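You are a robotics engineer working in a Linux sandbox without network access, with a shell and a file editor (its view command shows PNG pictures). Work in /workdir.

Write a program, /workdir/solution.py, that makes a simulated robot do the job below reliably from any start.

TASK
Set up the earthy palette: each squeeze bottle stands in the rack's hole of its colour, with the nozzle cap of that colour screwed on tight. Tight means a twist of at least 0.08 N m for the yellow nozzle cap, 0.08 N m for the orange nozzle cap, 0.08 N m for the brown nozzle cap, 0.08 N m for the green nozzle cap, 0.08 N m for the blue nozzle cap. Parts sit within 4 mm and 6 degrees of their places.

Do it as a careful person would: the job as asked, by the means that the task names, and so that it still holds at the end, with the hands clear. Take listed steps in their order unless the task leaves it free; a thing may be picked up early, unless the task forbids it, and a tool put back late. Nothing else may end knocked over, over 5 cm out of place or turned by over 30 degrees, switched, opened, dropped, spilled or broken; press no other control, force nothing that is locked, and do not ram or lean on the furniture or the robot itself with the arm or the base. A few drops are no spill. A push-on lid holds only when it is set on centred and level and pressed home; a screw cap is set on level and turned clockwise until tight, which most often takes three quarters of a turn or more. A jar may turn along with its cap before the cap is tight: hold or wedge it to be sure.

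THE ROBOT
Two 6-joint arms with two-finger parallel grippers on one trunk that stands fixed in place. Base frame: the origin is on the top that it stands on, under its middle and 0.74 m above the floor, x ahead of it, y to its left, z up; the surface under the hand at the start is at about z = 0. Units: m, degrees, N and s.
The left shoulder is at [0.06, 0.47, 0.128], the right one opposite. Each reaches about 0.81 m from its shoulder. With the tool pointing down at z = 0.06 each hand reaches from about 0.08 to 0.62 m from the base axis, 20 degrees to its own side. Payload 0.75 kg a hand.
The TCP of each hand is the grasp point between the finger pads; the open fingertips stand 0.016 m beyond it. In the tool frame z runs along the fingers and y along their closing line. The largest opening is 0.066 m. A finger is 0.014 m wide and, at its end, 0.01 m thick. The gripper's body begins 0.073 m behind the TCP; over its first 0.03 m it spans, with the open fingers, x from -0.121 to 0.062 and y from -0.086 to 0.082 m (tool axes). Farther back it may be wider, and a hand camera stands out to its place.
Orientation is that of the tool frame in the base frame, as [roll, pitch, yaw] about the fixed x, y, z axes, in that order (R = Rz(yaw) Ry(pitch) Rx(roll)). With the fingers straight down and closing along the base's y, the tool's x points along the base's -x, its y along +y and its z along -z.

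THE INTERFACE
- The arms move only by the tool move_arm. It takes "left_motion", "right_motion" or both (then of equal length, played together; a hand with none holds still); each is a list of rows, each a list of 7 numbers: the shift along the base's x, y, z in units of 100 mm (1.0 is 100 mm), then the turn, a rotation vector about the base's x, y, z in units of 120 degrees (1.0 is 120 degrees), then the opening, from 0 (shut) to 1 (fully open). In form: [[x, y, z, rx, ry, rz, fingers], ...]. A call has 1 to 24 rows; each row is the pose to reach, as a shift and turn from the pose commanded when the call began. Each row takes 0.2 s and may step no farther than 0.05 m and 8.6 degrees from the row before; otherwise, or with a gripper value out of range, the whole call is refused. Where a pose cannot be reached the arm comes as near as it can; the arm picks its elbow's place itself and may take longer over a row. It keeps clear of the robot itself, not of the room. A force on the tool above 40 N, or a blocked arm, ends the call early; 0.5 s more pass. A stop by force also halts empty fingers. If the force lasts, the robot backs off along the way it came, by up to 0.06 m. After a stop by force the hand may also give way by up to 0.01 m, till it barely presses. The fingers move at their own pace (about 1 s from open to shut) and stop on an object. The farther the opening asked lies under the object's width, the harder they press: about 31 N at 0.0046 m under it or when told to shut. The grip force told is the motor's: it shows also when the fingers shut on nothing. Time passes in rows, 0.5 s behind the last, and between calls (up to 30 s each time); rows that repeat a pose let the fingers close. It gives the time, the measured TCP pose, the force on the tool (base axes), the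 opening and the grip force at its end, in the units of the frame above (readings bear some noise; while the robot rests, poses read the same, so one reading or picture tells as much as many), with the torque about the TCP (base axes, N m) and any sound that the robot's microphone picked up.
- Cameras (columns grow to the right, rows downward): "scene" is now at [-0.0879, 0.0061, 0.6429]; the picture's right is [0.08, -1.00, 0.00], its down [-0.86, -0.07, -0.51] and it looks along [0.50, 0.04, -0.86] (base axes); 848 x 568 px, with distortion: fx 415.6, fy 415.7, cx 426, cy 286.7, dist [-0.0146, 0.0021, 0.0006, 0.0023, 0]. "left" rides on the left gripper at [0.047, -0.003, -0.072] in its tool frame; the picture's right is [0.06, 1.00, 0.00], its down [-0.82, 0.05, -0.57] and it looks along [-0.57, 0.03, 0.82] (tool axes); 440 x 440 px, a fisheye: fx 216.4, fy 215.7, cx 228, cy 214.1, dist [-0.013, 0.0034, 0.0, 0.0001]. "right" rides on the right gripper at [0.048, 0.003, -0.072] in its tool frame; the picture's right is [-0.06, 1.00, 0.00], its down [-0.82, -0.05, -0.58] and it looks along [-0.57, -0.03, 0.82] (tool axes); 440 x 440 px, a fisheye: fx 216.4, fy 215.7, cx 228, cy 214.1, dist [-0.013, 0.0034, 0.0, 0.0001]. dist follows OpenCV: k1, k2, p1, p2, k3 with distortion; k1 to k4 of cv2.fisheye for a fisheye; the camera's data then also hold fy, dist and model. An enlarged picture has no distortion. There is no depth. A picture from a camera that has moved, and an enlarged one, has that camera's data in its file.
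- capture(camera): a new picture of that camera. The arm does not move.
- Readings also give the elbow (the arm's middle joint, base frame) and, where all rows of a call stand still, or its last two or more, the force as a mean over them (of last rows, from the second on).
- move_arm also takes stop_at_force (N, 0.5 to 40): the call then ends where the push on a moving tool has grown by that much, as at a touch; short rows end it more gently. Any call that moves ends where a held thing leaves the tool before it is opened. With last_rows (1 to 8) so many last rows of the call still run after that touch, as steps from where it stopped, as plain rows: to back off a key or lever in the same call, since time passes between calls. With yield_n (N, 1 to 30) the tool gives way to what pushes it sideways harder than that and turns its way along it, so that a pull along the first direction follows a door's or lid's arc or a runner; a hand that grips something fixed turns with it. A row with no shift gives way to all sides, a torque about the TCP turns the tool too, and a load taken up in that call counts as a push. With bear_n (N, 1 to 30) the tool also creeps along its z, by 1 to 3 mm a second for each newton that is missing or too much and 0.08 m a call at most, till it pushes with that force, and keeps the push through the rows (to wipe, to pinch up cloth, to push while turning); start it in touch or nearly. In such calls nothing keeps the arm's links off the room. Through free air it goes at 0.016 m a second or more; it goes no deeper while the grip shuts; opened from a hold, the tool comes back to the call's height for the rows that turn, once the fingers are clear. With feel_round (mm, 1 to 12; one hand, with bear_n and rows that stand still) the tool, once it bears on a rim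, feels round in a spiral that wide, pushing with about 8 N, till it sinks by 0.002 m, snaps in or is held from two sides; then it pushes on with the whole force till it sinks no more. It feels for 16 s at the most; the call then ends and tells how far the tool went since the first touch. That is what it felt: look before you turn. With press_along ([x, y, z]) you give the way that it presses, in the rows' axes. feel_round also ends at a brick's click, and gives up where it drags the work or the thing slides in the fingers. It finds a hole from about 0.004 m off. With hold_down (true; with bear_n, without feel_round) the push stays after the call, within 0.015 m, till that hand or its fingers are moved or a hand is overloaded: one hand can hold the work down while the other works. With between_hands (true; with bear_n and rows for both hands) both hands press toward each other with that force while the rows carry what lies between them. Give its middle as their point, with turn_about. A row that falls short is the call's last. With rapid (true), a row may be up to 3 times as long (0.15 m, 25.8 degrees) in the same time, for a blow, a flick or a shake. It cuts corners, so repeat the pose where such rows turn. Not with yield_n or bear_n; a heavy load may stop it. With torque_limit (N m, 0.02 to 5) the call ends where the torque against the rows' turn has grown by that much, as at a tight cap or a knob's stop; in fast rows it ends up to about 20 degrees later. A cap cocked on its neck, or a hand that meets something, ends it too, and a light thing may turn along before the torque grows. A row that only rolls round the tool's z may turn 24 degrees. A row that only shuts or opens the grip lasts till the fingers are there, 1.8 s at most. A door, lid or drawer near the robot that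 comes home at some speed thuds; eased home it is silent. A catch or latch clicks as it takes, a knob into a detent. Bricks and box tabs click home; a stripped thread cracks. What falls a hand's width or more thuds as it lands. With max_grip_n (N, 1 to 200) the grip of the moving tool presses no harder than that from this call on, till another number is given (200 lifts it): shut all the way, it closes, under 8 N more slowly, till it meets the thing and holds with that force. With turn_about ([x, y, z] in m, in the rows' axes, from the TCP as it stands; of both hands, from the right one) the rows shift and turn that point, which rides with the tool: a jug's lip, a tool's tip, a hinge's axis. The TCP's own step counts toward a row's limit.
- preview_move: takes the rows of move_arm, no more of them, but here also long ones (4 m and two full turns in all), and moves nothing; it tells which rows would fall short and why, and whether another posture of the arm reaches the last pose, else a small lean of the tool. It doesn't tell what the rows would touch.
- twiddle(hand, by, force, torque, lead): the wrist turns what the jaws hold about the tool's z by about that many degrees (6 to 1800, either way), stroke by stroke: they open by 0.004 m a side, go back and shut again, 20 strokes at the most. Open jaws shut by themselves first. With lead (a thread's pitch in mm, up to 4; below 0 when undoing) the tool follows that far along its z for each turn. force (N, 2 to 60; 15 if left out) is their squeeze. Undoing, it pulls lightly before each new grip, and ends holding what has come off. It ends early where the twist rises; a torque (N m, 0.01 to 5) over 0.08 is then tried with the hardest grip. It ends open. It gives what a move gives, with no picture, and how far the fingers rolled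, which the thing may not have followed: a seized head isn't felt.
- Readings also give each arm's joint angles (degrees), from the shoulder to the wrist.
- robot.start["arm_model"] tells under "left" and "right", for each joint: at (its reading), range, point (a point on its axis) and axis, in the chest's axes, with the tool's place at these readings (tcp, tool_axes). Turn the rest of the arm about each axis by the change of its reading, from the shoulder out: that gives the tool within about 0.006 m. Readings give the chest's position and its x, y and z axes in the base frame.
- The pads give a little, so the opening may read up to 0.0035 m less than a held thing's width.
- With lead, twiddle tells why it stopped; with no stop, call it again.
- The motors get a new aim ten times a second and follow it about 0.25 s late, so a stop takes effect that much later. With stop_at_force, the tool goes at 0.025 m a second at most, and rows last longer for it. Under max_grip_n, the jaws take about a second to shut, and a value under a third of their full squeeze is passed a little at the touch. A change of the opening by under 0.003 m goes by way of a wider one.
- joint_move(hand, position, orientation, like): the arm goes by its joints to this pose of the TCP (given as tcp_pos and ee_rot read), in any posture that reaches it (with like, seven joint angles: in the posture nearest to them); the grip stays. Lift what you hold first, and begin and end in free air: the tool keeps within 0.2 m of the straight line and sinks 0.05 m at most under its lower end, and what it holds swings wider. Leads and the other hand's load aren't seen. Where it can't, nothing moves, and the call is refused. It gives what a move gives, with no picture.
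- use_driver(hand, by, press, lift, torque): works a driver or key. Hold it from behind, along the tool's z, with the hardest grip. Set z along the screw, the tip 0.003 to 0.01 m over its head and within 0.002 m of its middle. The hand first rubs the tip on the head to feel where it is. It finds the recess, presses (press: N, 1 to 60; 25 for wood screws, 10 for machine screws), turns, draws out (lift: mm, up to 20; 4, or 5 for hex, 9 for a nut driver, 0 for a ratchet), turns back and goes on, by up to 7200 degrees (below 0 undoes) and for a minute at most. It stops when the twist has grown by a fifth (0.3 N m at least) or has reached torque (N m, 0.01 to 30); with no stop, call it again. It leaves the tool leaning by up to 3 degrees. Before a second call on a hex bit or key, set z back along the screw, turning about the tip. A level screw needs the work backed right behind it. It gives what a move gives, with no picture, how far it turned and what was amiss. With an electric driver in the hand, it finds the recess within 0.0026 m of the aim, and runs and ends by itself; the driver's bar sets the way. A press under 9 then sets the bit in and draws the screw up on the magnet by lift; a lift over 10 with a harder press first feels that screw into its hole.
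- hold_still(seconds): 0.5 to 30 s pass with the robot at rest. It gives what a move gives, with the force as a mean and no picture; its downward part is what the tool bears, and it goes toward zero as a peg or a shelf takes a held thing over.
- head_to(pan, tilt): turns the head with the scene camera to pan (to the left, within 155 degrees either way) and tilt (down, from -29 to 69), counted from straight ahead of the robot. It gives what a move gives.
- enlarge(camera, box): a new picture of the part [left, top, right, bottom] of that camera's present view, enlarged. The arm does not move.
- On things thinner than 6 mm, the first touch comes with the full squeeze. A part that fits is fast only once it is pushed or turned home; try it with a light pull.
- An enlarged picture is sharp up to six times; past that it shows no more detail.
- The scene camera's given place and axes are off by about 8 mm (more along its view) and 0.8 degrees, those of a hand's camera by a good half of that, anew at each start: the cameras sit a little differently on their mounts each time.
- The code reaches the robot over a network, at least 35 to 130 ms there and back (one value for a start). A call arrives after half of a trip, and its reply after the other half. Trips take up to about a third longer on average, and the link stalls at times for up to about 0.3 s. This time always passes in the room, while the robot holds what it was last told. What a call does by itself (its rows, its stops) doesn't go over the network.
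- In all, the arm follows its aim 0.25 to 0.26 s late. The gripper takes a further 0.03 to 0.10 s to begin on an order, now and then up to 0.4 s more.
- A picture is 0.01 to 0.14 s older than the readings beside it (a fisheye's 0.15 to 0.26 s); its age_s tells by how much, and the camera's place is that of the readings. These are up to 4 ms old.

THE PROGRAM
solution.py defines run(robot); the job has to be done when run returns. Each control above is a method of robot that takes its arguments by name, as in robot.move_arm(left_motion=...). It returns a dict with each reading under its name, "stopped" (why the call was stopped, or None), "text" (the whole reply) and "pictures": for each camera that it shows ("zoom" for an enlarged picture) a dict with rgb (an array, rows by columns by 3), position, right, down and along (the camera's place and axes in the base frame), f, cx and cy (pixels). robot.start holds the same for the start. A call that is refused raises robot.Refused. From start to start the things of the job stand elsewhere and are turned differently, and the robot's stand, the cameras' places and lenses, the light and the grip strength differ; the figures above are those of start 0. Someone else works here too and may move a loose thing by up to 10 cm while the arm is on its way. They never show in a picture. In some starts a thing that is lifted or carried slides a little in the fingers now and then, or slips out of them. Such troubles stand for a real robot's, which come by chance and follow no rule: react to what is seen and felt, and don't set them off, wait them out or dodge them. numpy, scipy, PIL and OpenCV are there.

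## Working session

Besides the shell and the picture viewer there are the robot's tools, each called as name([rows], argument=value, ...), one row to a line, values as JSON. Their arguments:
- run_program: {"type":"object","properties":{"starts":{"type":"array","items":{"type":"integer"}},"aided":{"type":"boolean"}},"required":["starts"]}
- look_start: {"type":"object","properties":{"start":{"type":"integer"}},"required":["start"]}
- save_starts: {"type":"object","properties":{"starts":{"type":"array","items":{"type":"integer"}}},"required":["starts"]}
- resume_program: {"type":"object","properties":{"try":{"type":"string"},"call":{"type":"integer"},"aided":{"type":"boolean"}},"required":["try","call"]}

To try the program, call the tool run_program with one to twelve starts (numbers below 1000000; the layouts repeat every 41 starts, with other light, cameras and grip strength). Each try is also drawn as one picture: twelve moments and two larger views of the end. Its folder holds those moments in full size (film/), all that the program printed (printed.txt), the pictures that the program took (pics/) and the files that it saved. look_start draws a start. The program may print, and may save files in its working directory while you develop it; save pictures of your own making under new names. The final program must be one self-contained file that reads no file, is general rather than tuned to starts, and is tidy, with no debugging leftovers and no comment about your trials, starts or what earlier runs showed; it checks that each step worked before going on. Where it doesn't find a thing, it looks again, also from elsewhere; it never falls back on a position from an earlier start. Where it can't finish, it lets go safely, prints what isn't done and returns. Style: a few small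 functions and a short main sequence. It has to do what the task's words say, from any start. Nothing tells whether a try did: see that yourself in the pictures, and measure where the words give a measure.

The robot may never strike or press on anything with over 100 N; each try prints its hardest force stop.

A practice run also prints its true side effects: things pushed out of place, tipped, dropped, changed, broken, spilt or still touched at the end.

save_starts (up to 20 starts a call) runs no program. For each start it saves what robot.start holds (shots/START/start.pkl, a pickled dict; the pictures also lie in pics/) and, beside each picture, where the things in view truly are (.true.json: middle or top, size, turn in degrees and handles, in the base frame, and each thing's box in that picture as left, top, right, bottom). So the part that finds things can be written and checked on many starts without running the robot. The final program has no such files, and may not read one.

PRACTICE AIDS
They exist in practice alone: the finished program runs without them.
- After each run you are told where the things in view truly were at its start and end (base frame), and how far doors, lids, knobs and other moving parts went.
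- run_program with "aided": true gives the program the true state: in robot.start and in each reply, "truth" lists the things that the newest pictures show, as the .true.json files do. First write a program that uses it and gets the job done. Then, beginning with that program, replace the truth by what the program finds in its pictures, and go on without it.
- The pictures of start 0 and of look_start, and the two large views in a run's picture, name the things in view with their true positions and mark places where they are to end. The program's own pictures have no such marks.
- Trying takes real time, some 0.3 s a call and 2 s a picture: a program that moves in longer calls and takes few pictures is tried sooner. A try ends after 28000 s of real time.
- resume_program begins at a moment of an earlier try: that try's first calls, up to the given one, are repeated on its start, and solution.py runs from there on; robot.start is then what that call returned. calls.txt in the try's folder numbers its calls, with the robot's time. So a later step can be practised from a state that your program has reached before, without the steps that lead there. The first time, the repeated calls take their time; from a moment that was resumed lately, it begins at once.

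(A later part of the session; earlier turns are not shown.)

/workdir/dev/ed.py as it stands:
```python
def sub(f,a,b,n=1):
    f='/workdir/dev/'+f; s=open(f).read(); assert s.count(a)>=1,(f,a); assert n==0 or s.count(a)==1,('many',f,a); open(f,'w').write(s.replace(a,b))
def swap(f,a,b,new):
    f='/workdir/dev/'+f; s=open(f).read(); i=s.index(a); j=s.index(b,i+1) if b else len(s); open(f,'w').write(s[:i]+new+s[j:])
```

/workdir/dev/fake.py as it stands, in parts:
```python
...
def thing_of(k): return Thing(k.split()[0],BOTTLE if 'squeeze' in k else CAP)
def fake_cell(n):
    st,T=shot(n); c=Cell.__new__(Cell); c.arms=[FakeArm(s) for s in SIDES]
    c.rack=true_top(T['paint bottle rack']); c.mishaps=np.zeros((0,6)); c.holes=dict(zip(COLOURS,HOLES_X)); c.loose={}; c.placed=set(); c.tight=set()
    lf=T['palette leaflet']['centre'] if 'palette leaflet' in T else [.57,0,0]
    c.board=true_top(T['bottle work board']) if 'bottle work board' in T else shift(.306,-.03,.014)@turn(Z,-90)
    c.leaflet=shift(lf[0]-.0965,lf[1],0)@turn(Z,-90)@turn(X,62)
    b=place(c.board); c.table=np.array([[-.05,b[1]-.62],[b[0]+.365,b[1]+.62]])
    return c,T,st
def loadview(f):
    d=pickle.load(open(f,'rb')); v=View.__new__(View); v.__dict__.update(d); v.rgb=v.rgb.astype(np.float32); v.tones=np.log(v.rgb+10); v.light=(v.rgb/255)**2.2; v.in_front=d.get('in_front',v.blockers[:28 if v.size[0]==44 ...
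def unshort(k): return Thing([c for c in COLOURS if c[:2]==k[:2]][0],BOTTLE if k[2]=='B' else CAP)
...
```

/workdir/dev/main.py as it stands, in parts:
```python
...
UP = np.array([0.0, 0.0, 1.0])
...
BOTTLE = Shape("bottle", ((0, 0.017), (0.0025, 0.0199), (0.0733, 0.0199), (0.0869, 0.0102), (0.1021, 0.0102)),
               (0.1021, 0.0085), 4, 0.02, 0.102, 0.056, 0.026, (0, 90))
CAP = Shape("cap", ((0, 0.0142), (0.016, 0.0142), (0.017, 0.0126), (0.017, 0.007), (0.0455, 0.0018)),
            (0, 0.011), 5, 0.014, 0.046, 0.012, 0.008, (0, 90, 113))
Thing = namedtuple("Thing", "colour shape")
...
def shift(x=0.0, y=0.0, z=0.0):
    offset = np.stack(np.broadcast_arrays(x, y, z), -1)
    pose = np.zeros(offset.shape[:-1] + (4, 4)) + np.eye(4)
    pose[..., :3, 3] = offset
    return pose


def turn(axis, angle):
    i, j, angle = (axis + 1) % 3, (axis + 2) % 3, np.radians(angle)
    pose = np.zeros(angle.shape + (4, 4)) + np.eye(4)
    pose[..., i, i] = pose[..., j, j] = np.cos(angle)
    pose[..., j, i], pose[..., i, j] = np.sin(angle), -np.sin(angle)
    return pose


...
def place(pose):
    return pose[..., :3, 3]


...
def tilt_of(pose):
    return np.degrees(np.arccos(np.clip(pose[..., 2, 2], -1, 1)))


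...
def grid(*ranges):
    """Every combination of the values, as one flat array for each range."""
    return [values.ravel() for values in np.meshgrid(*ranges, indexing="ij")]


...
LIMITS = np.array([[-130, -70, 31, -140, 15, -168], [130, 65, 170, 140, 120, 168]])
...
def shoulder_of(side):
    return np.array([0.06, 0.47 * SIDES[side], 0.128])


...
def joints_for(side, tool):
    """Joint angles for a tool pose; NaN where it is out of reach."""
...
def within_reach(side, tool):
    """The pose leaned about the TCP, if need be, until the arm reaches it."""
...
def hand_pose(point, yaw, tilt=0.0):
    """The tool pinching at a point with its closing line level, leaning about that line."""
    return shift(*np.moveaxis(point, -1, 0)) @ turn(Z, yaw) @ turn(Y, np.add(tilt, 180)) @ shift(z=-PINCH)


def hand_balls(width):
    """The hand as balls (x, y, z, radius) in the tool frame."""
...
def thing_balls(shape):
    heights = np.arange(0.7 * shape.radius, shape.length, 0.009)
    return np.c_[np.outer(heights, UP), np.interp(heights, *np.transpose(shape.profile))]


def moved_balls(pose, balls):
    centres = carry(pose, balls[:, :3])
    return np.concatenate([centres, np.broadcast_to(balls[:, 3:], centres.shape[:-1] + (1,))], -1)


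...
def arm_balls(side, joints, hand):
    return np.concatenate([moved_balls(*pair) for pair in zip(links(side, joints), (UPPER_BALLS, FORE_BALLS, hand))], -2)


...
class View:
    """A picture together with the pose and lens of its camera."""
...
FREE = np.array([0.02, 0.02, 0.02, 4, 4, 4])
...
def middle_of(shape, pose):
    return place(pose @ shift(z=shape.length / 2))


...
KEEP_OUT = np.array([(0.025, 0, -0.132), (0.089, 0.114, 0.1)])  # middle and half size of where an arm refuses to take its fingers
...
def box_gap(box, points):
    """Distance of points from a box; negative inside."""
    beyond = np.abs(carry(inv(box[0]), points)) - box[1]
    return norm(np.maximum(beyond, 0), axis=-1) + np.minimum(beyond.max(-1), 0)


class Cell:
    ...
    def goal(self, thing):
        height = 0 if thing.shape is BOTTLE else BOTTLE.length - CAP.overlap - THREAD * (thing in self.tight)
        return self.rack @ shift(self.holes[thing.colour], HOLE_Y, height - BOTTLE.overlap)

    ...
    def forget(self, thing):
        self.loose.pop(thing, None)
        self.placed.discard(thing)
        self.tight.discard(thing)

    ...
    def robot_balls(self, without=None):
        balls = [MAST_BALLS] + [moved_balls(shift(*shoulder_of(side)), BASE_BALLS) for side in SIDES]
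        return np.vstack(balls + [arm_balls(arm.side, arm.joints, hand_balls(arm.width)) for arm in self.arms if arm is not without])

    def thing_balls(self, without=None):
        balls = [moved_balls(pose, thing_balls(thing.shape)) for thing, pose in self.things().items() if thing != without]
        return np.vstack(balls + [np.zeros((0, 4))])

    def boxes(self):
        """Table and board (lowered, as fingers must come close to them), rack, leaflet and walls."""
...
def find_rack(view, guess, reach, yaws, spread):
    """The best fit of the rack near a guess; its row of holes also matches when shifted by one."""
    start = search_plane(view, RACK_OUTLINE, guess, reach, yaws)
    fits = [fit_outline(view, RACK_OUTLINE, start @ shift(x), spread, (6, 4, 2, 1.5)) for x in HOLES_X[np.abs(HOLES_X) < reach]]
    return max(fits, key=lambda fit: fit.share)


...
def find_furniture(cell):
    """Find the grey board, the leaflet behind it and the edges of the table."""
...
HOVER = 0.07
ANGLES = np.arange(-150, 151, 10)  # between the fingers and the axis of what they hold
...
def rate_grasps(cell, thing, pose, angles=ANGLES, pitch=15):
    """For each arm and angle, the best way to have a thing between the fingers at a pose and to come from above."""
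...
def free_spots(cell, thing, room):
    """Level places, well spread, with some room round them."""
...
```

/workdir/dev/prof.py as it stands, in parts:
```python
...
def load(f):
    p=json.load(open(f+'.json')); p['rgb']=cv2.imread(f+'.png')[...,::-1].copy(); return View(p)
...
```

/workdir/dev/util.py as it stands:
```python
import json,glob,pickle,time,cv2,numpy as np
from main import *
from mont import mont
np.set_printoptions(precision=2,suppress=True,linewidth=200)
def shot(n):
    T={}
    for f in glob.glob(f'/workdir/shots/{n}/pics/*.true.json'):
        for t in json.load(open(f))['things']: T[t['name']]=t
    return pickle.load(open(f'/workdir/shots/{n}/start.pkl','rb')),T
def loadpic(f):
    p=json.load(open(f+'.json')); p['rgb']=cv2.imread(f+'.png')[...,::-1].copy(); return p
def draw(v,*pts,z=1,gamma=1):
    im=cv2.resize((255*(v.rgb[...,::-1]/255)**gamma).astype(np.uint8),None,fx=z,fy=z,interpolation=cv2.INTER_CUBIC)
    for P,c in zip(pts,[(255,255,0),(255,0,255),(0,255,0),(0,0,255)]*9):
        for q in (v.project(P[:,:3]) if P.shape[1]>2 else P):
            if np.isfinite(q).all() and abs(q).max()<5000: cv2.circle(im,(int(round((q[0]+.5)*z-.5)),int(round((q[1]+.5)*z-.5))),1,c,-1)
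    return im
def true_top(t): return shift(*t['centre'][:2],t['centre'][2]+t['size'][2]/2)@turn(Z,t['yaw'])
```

```bash
cd /workdir/dev; cat > t22.py <<'EOF'
from fake import *
import sys
YAWS=pickle.load(open('/workdir/dev/yaws.pkl','rb'))
def full(n):
    c,T,st=fake_cell(n)
    for k,t in T.items():
        if 'squeeze' in k or 'nozzle' in k:
            th=thing_of(k); c.loose[th]=shift(*t['centre'])@turn(Z,YAWS.get((n,k),0))@turn(Y,t['tilt'])@shift(z=-th.shape.length/2)
    return c
def row(g): return ' | '.join(' '.join('%d:%.0f'%(a,x) for a,x in zip(ANGLES,r) if np.isfinite(x)) for r in g.cost)
if __name__=='__main__':
  for a in sys.argv[1:]:
    n,w=a.split(':'); c=full(int(n)); th=unshort(w)
    for t in list(c.loose):
        if t!=th and (t.shape is BOTTLE or th.shape is CAP and t.shape is CAP and tilt_of(c.loose[t])<5): c.forget(t); c.placed.add(t)
    if th.shape is CAP: c.forget(Thing(th.colour,BOTTLE)); c.placed.add(Thing(th.colour,BOTTLE))
    print(a,place(c.loose[th]),'table',c.table.ravel(),'board',place(c.board),'leaflet',place(c.leaflet)); print(' first',row(rate_grasps(c,th,c.loose[th]))); print(' goal',row(rate_grasps(c,th,c.goal(th))))
    print(' spots',len(free_spots(c,th,th.shape.radius)),np.round(free_spots(c,th,th.shape.length/2),2)[:,:2].tolist())
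EOF
OMP_NUM_THREADS=1 python t22.py 6:grB 19:blB 22:blB 17:grB 23:yeB 8:brC 22:brC 22:grC
```

```text
6:grB [0.5  0.3  0.02] table [-0.05 -0.62  0.67  0.62] board [ 0.31 -0.    0.01] leaflet [ 0.48 -0.    0.  ]
 first -140:9 | 
 goal -60:7 -50:9 -40:13 40:13 50:11 60:11 | -60:5 -50:5 -40:4 -30:5 -20:5 -10:1 0:1 10:1 20:5 30:5 40:4 50:7 60:11
 spots 29 [[0.22, 0.09], [0.22, 0.03], [0.22, 0.18], [0.37, 0.2], [0.3, 0.26], [0.4, 0.3], [0.52, 0.39], [0.52, -0.4]]
19:blB [0.5  0.32 0.02] table [-0.05 -0.57  0.67  0.67] board [0.31 0.05 0.01] leaflet [0.48 0.04 0.  ]
 first  | 
 goal -60:3 -50:3 -40:2 -30:2 -20:1 -10:1 0:1 10:1 20:1 30:1 40:2 50:2 60:4 | -60:7 -50:13 50:14 60:7
 spots 29 [[0.22, 0.0], [0.22, -0.06], [0.25, 0.05], [0.26, -0.12], [0.34, -0.13], [0.4, 0.06], [0.4, -0.1], [0.22, -0.19], [0.22, 0.32], [0.4, 0.33], [0.49, -0.37], [0.22, -0.39]]
22:blB [0.56 0.29 0.02] table [-0.05 -0.67  0.72  0.57] board [ 0.36 -0.05  0.01] leaflet [0.47 0.   0.  ]
 first  | 
 goal  | -60:3 -50:3 -40:2 -30:2 -20:1 -10:1 0:1 10:1 20:1 30:1 40:2 50:2 60:4
 spots 29 [[0.13, 0.08], [0.13, -0.07], [0.13, 0.0], [0.1, -0.15], [0.12, 0.15], [0.26, 0.21], [0.36, 0.23], [0.13, -0.24], [0.12, 0.26], [0.36, -0.3], [0.25, 0.39], [0.49, 0.39]]
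17:grB [0.18 0.4  0.02] table [-0.05 -0.62  0.67  0.62] board [ 0.31 -0.    0.01] leaflet [0.49 0.01 0.  ]
 first  | 
 goal -60:6 -50:5 -40:5 -30:7 -20:5 -10:5 10:6 20:9 30:7 40:5 50:5 60:11 | -60:5 -50:5 -40:4 -30:5 -20:5 -10:1 0:1 10:1 20:4 30:5 40:4 50:5 60:11
 spots 27 [[0.38, 0.26], [0.22, 0.26], [0.3, -0.27], [0.4, -0.22], [0.52, 0.39]]
23:yeB [0.21 0.44 0.02] table [-0.05 -0.57  0.71  0.67] board [0.34 0.05 0.01] leaflet [0.54 0.04 0.  ]
 first  | 
 goal  | -60:3 -50:3 -40:2 -30:2 -20:1 -10:1 0:1 10:1 20:1 30:2 40:2 50:2 60:4
 spots 25 [[0.12, -0.1], [0.1, 0.14], [0.12, -0.19], [0.43, 0.2], [0.13, 0.23], [0.28, 0.24], [0.1, -0.3], [0.37, 0.3], [0.26, 0.36], [0.52, -0.37], [0.2, -0.37], [0.38, -0.39]]
8:brC [ 0.17 -0.28  0.02] table [-0.05 -0.57  0.72  0.67] board [0.36 0.05 0.01] leaflet [0.53 0.05 0.  ]
 first  | -150:2 -140:2 -130:9 130:9 140:1 150:6
 goal -60:4 -50:3 -40:2 -30:2 -20:1 -10:1 0:2 10:2 20:2 30:2 40:2 50:3 60:4 | -60:3 -50:3 -40:2 -30:2 -20:1 -10:2 0:5 10:3 20:2 30:2 40:2 50:3 60:3
 spots 33 [[0.46, 0.0], [0.13, 0.02], [0.42, -0.03], [0.37, -0.07], [0.46, -0.07], [0.12, 0.08], [0.1, -0.04], [0.24, 0.12], [0.48, 0.06], [0.1, -0.13], [0.32, -0.13], [0.42, -0.13], [0.16, 0.14], [0.3, 0.18], [0.25, -0.19], [0.16, -0.19], [0.1, 0.2], [0.46, 0.2], [0.46, -0.21], [0.37, -0.21], [0.37, 0.24], [0.24, 0.26], [0.1, -0.28], [0.13, 0.3], [0.46, 0.32], [0.31, 0.35], [0.48, -0.36], [0.36, -0.36], [0.18, -0.39]]
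22:brC [ 0.17 -0.36  0.02] table [-0.05 -0.67  0.72  0.57] board [ 0.36 -0.05  0.01] leaflet [0.47 0.   0.  ]
 first  | 
 goal -60:3 -50:3 -40:2 -30:4 -20:4 20:6 30:4 40:3 50:3 60:3 | -60:3 -50:2 -40:2 -30:2 -20:1 -10:1 0:3 10:2 20:2 30:2 40:2 50:2 60:3
 spots 30 [[0.15, 0.0], [0.24, 0.0], [0.12, -0.04], [0.12, 0.05], [0.24, -0.06], [0.24, 0.06], [0.16, -0.09], [0.16, 0.09], [0.1, -0.13], [0.24, -0.13], [0.24, 0.14], [0.1, 0.14], [0.16, -0.19], [0.3, 0.2], [0.4, 0.2], [0.16, 0.2], [0.25, -0.25], [0.43, -0.28], [0.1, -0.28], [0.24, 0.29], [0.1, 0.29], [0.46, 0.29], [0.32, -0.34], [0.32, 0.36], [0.19, 0.41], [0.5, 0.41], [0.16, -0.4]]
22:grC [0.44 0.   0.01] table [-0.05 -0.67  0.72  0.57] board [ 0.36 -0.05  0.01] leaflet [0.47 0.   0.  ]
 first  | 
 goal -60:4 -50:3 -40:2 -30:5 30:6 40:6 50:3 60:4 | -60:3 -50:2 -40:2 -30:2 -20:1 -10:1 0:1 10:1 20:1 30:2 40:2 50:2 60:3
 spots 31 [[0.24, 0.0], [0.15, 0.0], [0.12, -0.04], [0.12, 0.05], [0.24, -0.06], [0.24, 0.06], [0.16, -0.09], [0.16, 0.09], [0.1, -0.13], [0.24, -0.13], [0.1, 0.14], [0.24, 0.14], [0.16, -0.19], [0.16, 0.2], [0.3, 0.2], [0.4, 0.2], [0.25, -0.25], [0.1, -0.28], [0.44, -0.28], [0.1, 0.29], [0.24, 0.29], [0.46, 0.29], [0.34, -0.31], [0.34, 0.36], [0.5, 0.41], [0.19, 0.41]]
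```

```bash
cd /workdir/dev; cat > t23.py <<'EOF'
from fake import *
out={}
for n in range(30):
    c,T,st=fake_cell(n); v=View(st['pictures']['scene']); f=find_rack(v,c.rack,.04,range(-4,5,2),FREE); v.pose=c.rack@inv(f.pose)@v.pose
    class Hd:
        def look(): return v
    b0,l0=c.board,c.leaflet; c.head=Hd; find_furniture(c); out[n]=dict(board=c.board,leaflet=c.leaflet,table=c.table)
    print(n,'board',(place(c.board)*1000)[:2].round(),(place(c.board)-place(b0))[:2]*1000//1 if 'bottle work board' in T else '-','leaflet',(place(c.leaflet)*1000)[:2].round(),(place(c.leaflet)-place(l0))[:2]*1000//1 if 'palette leaflet' in T else '-',(c.table[[0,1,1],[1,0,1]]-place(c.board)[[1,0,1]])*1000//1)
pickle.dump(out,open('furn.pkl','wb'))
EOF
OMP_NUM_THREADS=1 python t23.py; python - <<'EOF'
import cv2,numpy as np
ims=[cv2.imread(f'/workdir/shots/{n}/pics/000_scene.png') for n in (6,19,22,23)]
cv2.imwrite('/workdir/pics/a.png',np.vstack([np.hstack(ims[:2]),np.hstack(ims[2:])]))
EOF
```

```text
0 board [298.  47.] [-1. -1.] leaflet [486.  29.] [9. 0.] [-627.  382.  633.]
1 board [309.  -2.] [ 0. -1.] leaflet [489. -26.] [ 7. -2.] [-628.  370.  627.]
2 board [343.  38.] [ 0. -2.] leaflet [535.  36.] [ 6. -3.] [-618.  387.  637.]
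3 board [352. -15.] [ 0. -1.] leaflet [536. -53.] [ 5. -1.] [-781.  372.  589.]
4 board [287. -15.] [-1. -1.] leaflet [482. -29.] [5. 2.] [-616.  393.  579.]
5 board [251.   6.] [0. 0.] leaflet [436.  45.] [ 7. -2.] [-587.  378.  668.]
6 board [309.  -3.] [ 0. -1.] leaflet [489.   0.] [8. 2.] [-623.  370.  627.]
7 board [259. -53.] [-1. -1.] leaflet [442. -65.] [ 4. -1.] [-628.  371.  627.]
8 board [354.  48.] [-6. -1.] leaflet [538.  48.] [ 7. -1.] [-623.  371.  627.]
9 board [298.  -8.] [ 0. -1.] leaflet [493.  47.] [2. 3.] [-617.  386.  638.]
10 board [259.  -2.] [-1.  0.] leaflet [439.  -2.] [ 8. -1.] [-629.  371.  626.]
11 board [359. -53.] [-1. -1.] leaflet [543. -29.] [6. 1.] [-628.  371.  627.]
12 board [338. -10.] [ 0. -2.] leaflet [ 540. -152.] [2. 0.] [-785.  391.  585.]
13 board [309.  -3.] [-1. -1.] leaflet [489.   0.] [8. 2.] [-628.  371.  627.]
14 board [359.  47.] [ 0. -1.] leaflet [540. -30.] [  9. -78.] [-843.  370.  627.]
15 board [301. -22.] [-1. -1.] leaflet [489.  -1.] [8. 0.] [-774.  379.  646.]
16 board [305.  30.] [ 0. -2.] leaflet [489. -24.] [ 5. -3.] [-660.  374.  595.]
17 board [309.  -2.] [-1. -1.] leaflet [493.   7.] [7. 0.] [-628.  361.  627.]
18 board [300. -26.] [ 0. -1.] leaflet [327. -86.] [-163.   31.] [-770.  384.  650.]
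19 board [309.  48.] [-1.  0.] leaflet [489.  36.] [ 6. -1.] [-624.  371.  631.]
20 board [259. -53.] - leaflet [439. -52.] - [-628.  370.  627.]
21 board [309.  -3.] [ 0. -2.] leaflet [497. -24.] [ 5. -1.] [-627.  365.  628.]
22 board [359. -53.] [-1. -1.] leaflet [543. -50.] - [-628.  371.  627.]
23 board [342.  51.] [ 0. -1.] leaflet [538.  37.] [0. 1.] [-847.  382.  623.]
24 board [346.   5.] [-1. -1.] leaflet [542.  35.] [4. 2.] [-580.  379.  670.]
25 board [259.  48.] [0. 0.] leaflet [442.   9.] [ 7. -2.] [-629.  370.  626.]
26 board [332.  74.] [-2.  0.] leaflet [523.  24.] [ 2. -1.] [-655.  393.  600.]
27 board [305. -85.] [ 0. -1.] leaflet [488. -52.] - [-595.  374.  665.]
28 board [309.  -2.] [0. 0.] leaflet [496. -43.] [5. 1.] [-629.  370.  626.]
29 board [350.  20.] [-3. -1.] leaflet [542.  23.] [3. 0.] [-595.  375.  660.]
```

View /workdir/pics/a.png

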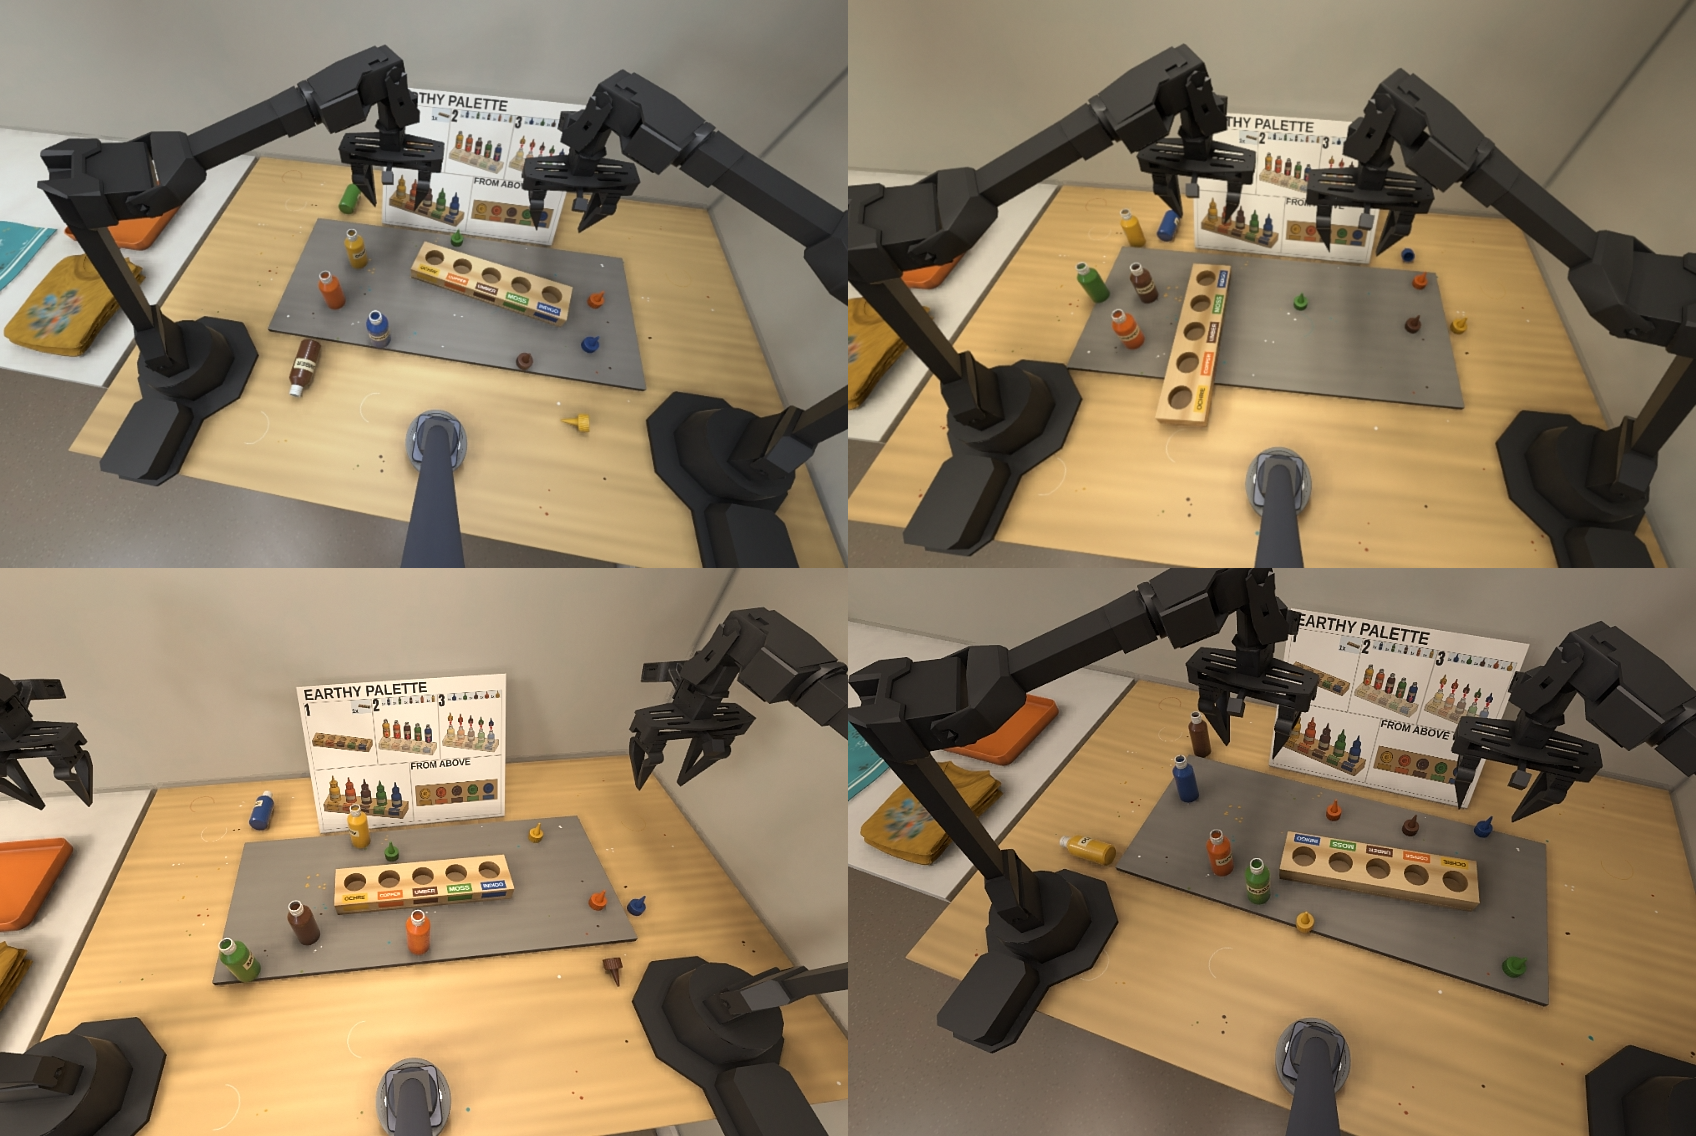

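```bash
cd /workdir/dev; grep -h "table" ../runs/03[12]*/log.txt | sed 's/.*board//' ; python - <<'EOF'
from ed import *
sub('fake.py',"    return c,T,st\n","    F=pickle.load(open('/workdir/dev/furn.pkl','rb'))[n]; c.board=F['board']; c.table=F['table'].copy(); c.table[0,1]=max(c.table[0,1],c.table[1,1]-1.26)\n    if n!=18: c.leaflet=F['leaflet']\n    return c,T,st\n")
EOF
cat > t24.py <<'EOF'
from t22 import *
for a in sys.argv[1:]:
    n,w=a.split(':'); c=full(int(n)); th=unshort(w)
    for t in list(c.loose):
        if t!=th and (t.shape is BOTTLE or th.shape is CAP and t.shape is CAP and tilt_of(c.loose[t])<5): c.forget(t); c.placed.add(t)
    pose=c.loose[th]; print(a,middle_of(th.shape,pose),'first',row(rate_grasps(c,th,pose))); out=[]
    things=np.vstack([c.thing_balls(th),moved_balls(pose,thing_balls(th.shape))]); angle,spin=grid(ANGLES,np.arange(0,360,15)); tools=pose@hand_pose(th.shape.pinch*UP,spin,angle)
    for arm in c.arms:
        for an,tool in zip(angle,tools):
            if abs(tool[2,1])>.1 or 180-tilt_of(tool)>65: continue
            J=joints_for(arm.side,within_reach(arm.side,shift(z=HOVER*np.linspace(0,1,3))@tool)); J0=joints_for(arm.side,shift(z=th.shape.overlap+.005)@tool)
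            if not np.isfinite(J0).all(): continue
            lim=[(j,int(J[:,j].min() if J[:,j].min()<LIMITS[0,j] else J[:,j].max())) for j in range(6) if J[:,j].min()<LIMITS[0,j] or J[:,j].max()>LIMITS[1,j]]
            h=hand_balls(2*th.shape.radius+.01); B=arm_balls(arm.side,J,h); B[:,:24,3]+=.012; g={}
            for k,b in zip('table board rack leaflet back right'.split(),c.boxes()): g[k]=box_gap(b,B[...,:3].reshape(-1,3)).reshape(3,-1)-B[...,3]
            for k,o in (('things',things),('robot',c.robot_balls(arm))): g[k]=(norm(B[...,None,:3]-o[:,:3],axis=-1)-o[:,3]).min(-1)-B[...,3]
            g['base']=(np.abs(B[...,:3]-shoulder_of(arm.side)-KEEP_OUT[0])-KEEP_OUT[1]).max(-1)-B[...,3]; g['base'][:,:9]=1; g['base'][:,:24]+=.025
            k=min(g,key=lambda k:g[k].min()); out.append((g[k].min()-.02*len(lim),'%s%d %s b%d %.0f %s'%(arm.side[0],an,k,g[k].min(0).argmin()-9,g[k].min()*1000,lim or '')))
    print('   ','; '.join(o[1] for o in sorted(out)[::-1][:9]))
EOF
OMP_NUM_THREADS=1 python t24.py 6:grB 19:blB 22:blB 17:grB 23:yeB 8:brC 22:brC 22:grC 6:grC
```

```text
 [-4.1 -2.4  7. ] leaflet [ -89.3   -3.8 -133. ] table [ -50. -630.  675.  635.]
 [  5.2 -18.2   7. ] leaflet [ -89.7  -15.8 -133. ] table [ -50. -715.  625.  545.]
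 [1.5 1.4 7. ] leaflet [ -86.6    1.9 -133. ] table [ -50. -575.  635.  680.]
 [-2.2 -2.8  7. ] leaflet [-121.5   -1.8 -133. ] table [ -50. -580.  730.  795.]
 [-3.2 -0.9  7. ] leaflet [ -92.2   -2.1 -133. ] table [ -50. -630.  675.  635.]
 [ 1.8 -4.7  7. ] leaflet [ -83.7   -6.3 -133. ] table [ -50. -685.  740.  580.]
 [-1.6 -3.7  7. ] leaflet [ -89.7   -1.9 -133. ] table [ -50. -630.  680.  630.]
 [-1.  -0.2  7. ] leaflet [ -85.5   -1.  -133. ] table [ -50. -675.  630.  580.]
 [-2.  -0.7  7. ] leaflet [ -96.4   -0.  -133. ] table [ -50. -635.  680.  635.]
6:grB [0.55 0.3  0.02] first -140:8 -130:10 130:10 | 
    l-140 board b2 3 ; l130 board b0 0 ; l-130 leaflet b5 -0 ; l120 leaflet b14 -6 ; l-120 leaflet b5 -9 ; l-150 board b2 -15 ; l110 leaflet b14 -15 ; l-110 leaflet b5 -17 ; l100 leaflet b14 -19 
19:blB [0.55 0.32 0.02] first -140:8 | 
    l-140 leaflet b5 2 ; l130 leaflet b14 -4 ; l-130 leaflet b5 -6 ; l120 leaflet b14 -13 ; l-150 board b2 -15 ; l-120 leaflet b5 -16 ; l110 leaflet b14 -25 ; l140 board b0 -26 ; l-110 leaflet b5 -29 
22:blB [0.61 0.29 0.02] first -130:3 -120:2 -110:1 -100:7 90:6 100:2 110:2 120:2 130:10 | 
    l-130 things b26 5 ; l120 things b22 5 ; l-120 things b19 5 ; l110 things b19 5 ; l-110 things b22 5 ; l100 things b20 5 ; l90 things b19 5 ; l-100 back b0 2 ; l130 board b0 0 
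17:grB [0.2  0.44 0.02] first  | 
    l40 base b10 -15 ; l-40 base b14 -16 ; l-50 base b9 -17 ; l30 base b5 -17 ; l60 base b35 -18 ; l-60 base b38 -18 ; l50 base b10 -19 ; l-70 base b42 -21 ; l70 base b39 -21 
23:yeB [0.21 0.49 0.02] first  | 
    l-40 base b42 -16 ; l40 base b39 -16 ; l-60 base b42 -17 ; l60 base b39 -17 ; l-70 base b42 -18 ; l70 base b39 -18 ; l80 base b39 -18 ; l-80 base b42 -18 ; l90 base b39 -18 
8:brC [ 0.15 -0.28  0.01] first  | -150:2 -140:2 -130:6 130:5 140:1 150:6
    r-150 things b21 6 ; r-140 things b21 5 ; r140 things b20 5 ; r130 right b-7 3 ; r-130 right b-7 3 ; r150 board b0 3 ; r60 right b-7 -16 ; r120 right b-7 -24 ; r-120 right b-7 -24 
22:brC [ 0.15 -0.36  0.01] first  | 
    r150 base b17 -23 ; r-150 base b16 -23 ; r140 base b21 -23 ; r-140 base b20 -23 ; r130 base b37 -25 ; r-130 base b36 -25 ; r120 base b37 -34 ; r-120 base b36 -34 ; r110 base b37 -42 
22:grC [0.44 0.   0.04] first -50:11 -40:14 40:11 | -50:11 -40:10 40:10
    r-40 things b9 1 ; r40 leaflet b0 1 ; l-50 leaflet b14 -0 ; r-50 leaflet b10 -0 ; l40 things b14 -1 ; l-40 things b5 -2 ; r30 things b10 -5 ; l30 things b14 -6 ; r-30 things b9 -7 
6:grC [0.44 0.01 0.04] first  | 
    l-10 things b2 -12 ; r-20 things b9 -15 ; l-10 things b5 -15 ; r-40 leaflet b10 -15 ; r-20 leaflet b10 -15 ; l-20 leaflet b14 -15 ; r20 leaflet b9 -16 ; l-10 things b2 -16 ; l-10 things b2 -16 
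```

```bash
cd /workdir; wc -l dev/p*.py
```

```text
  193 dev/p1.py
  175 dev/p2.py
   91 dev/p3.py
  179 dev/p4.py
  193 dev/p5.py
  122 dev/p6.py
  179 dev/p7.py
  202 dev/p8.py
   64 dev/p9.py
   22 dev/prof.py
 1420 total
```

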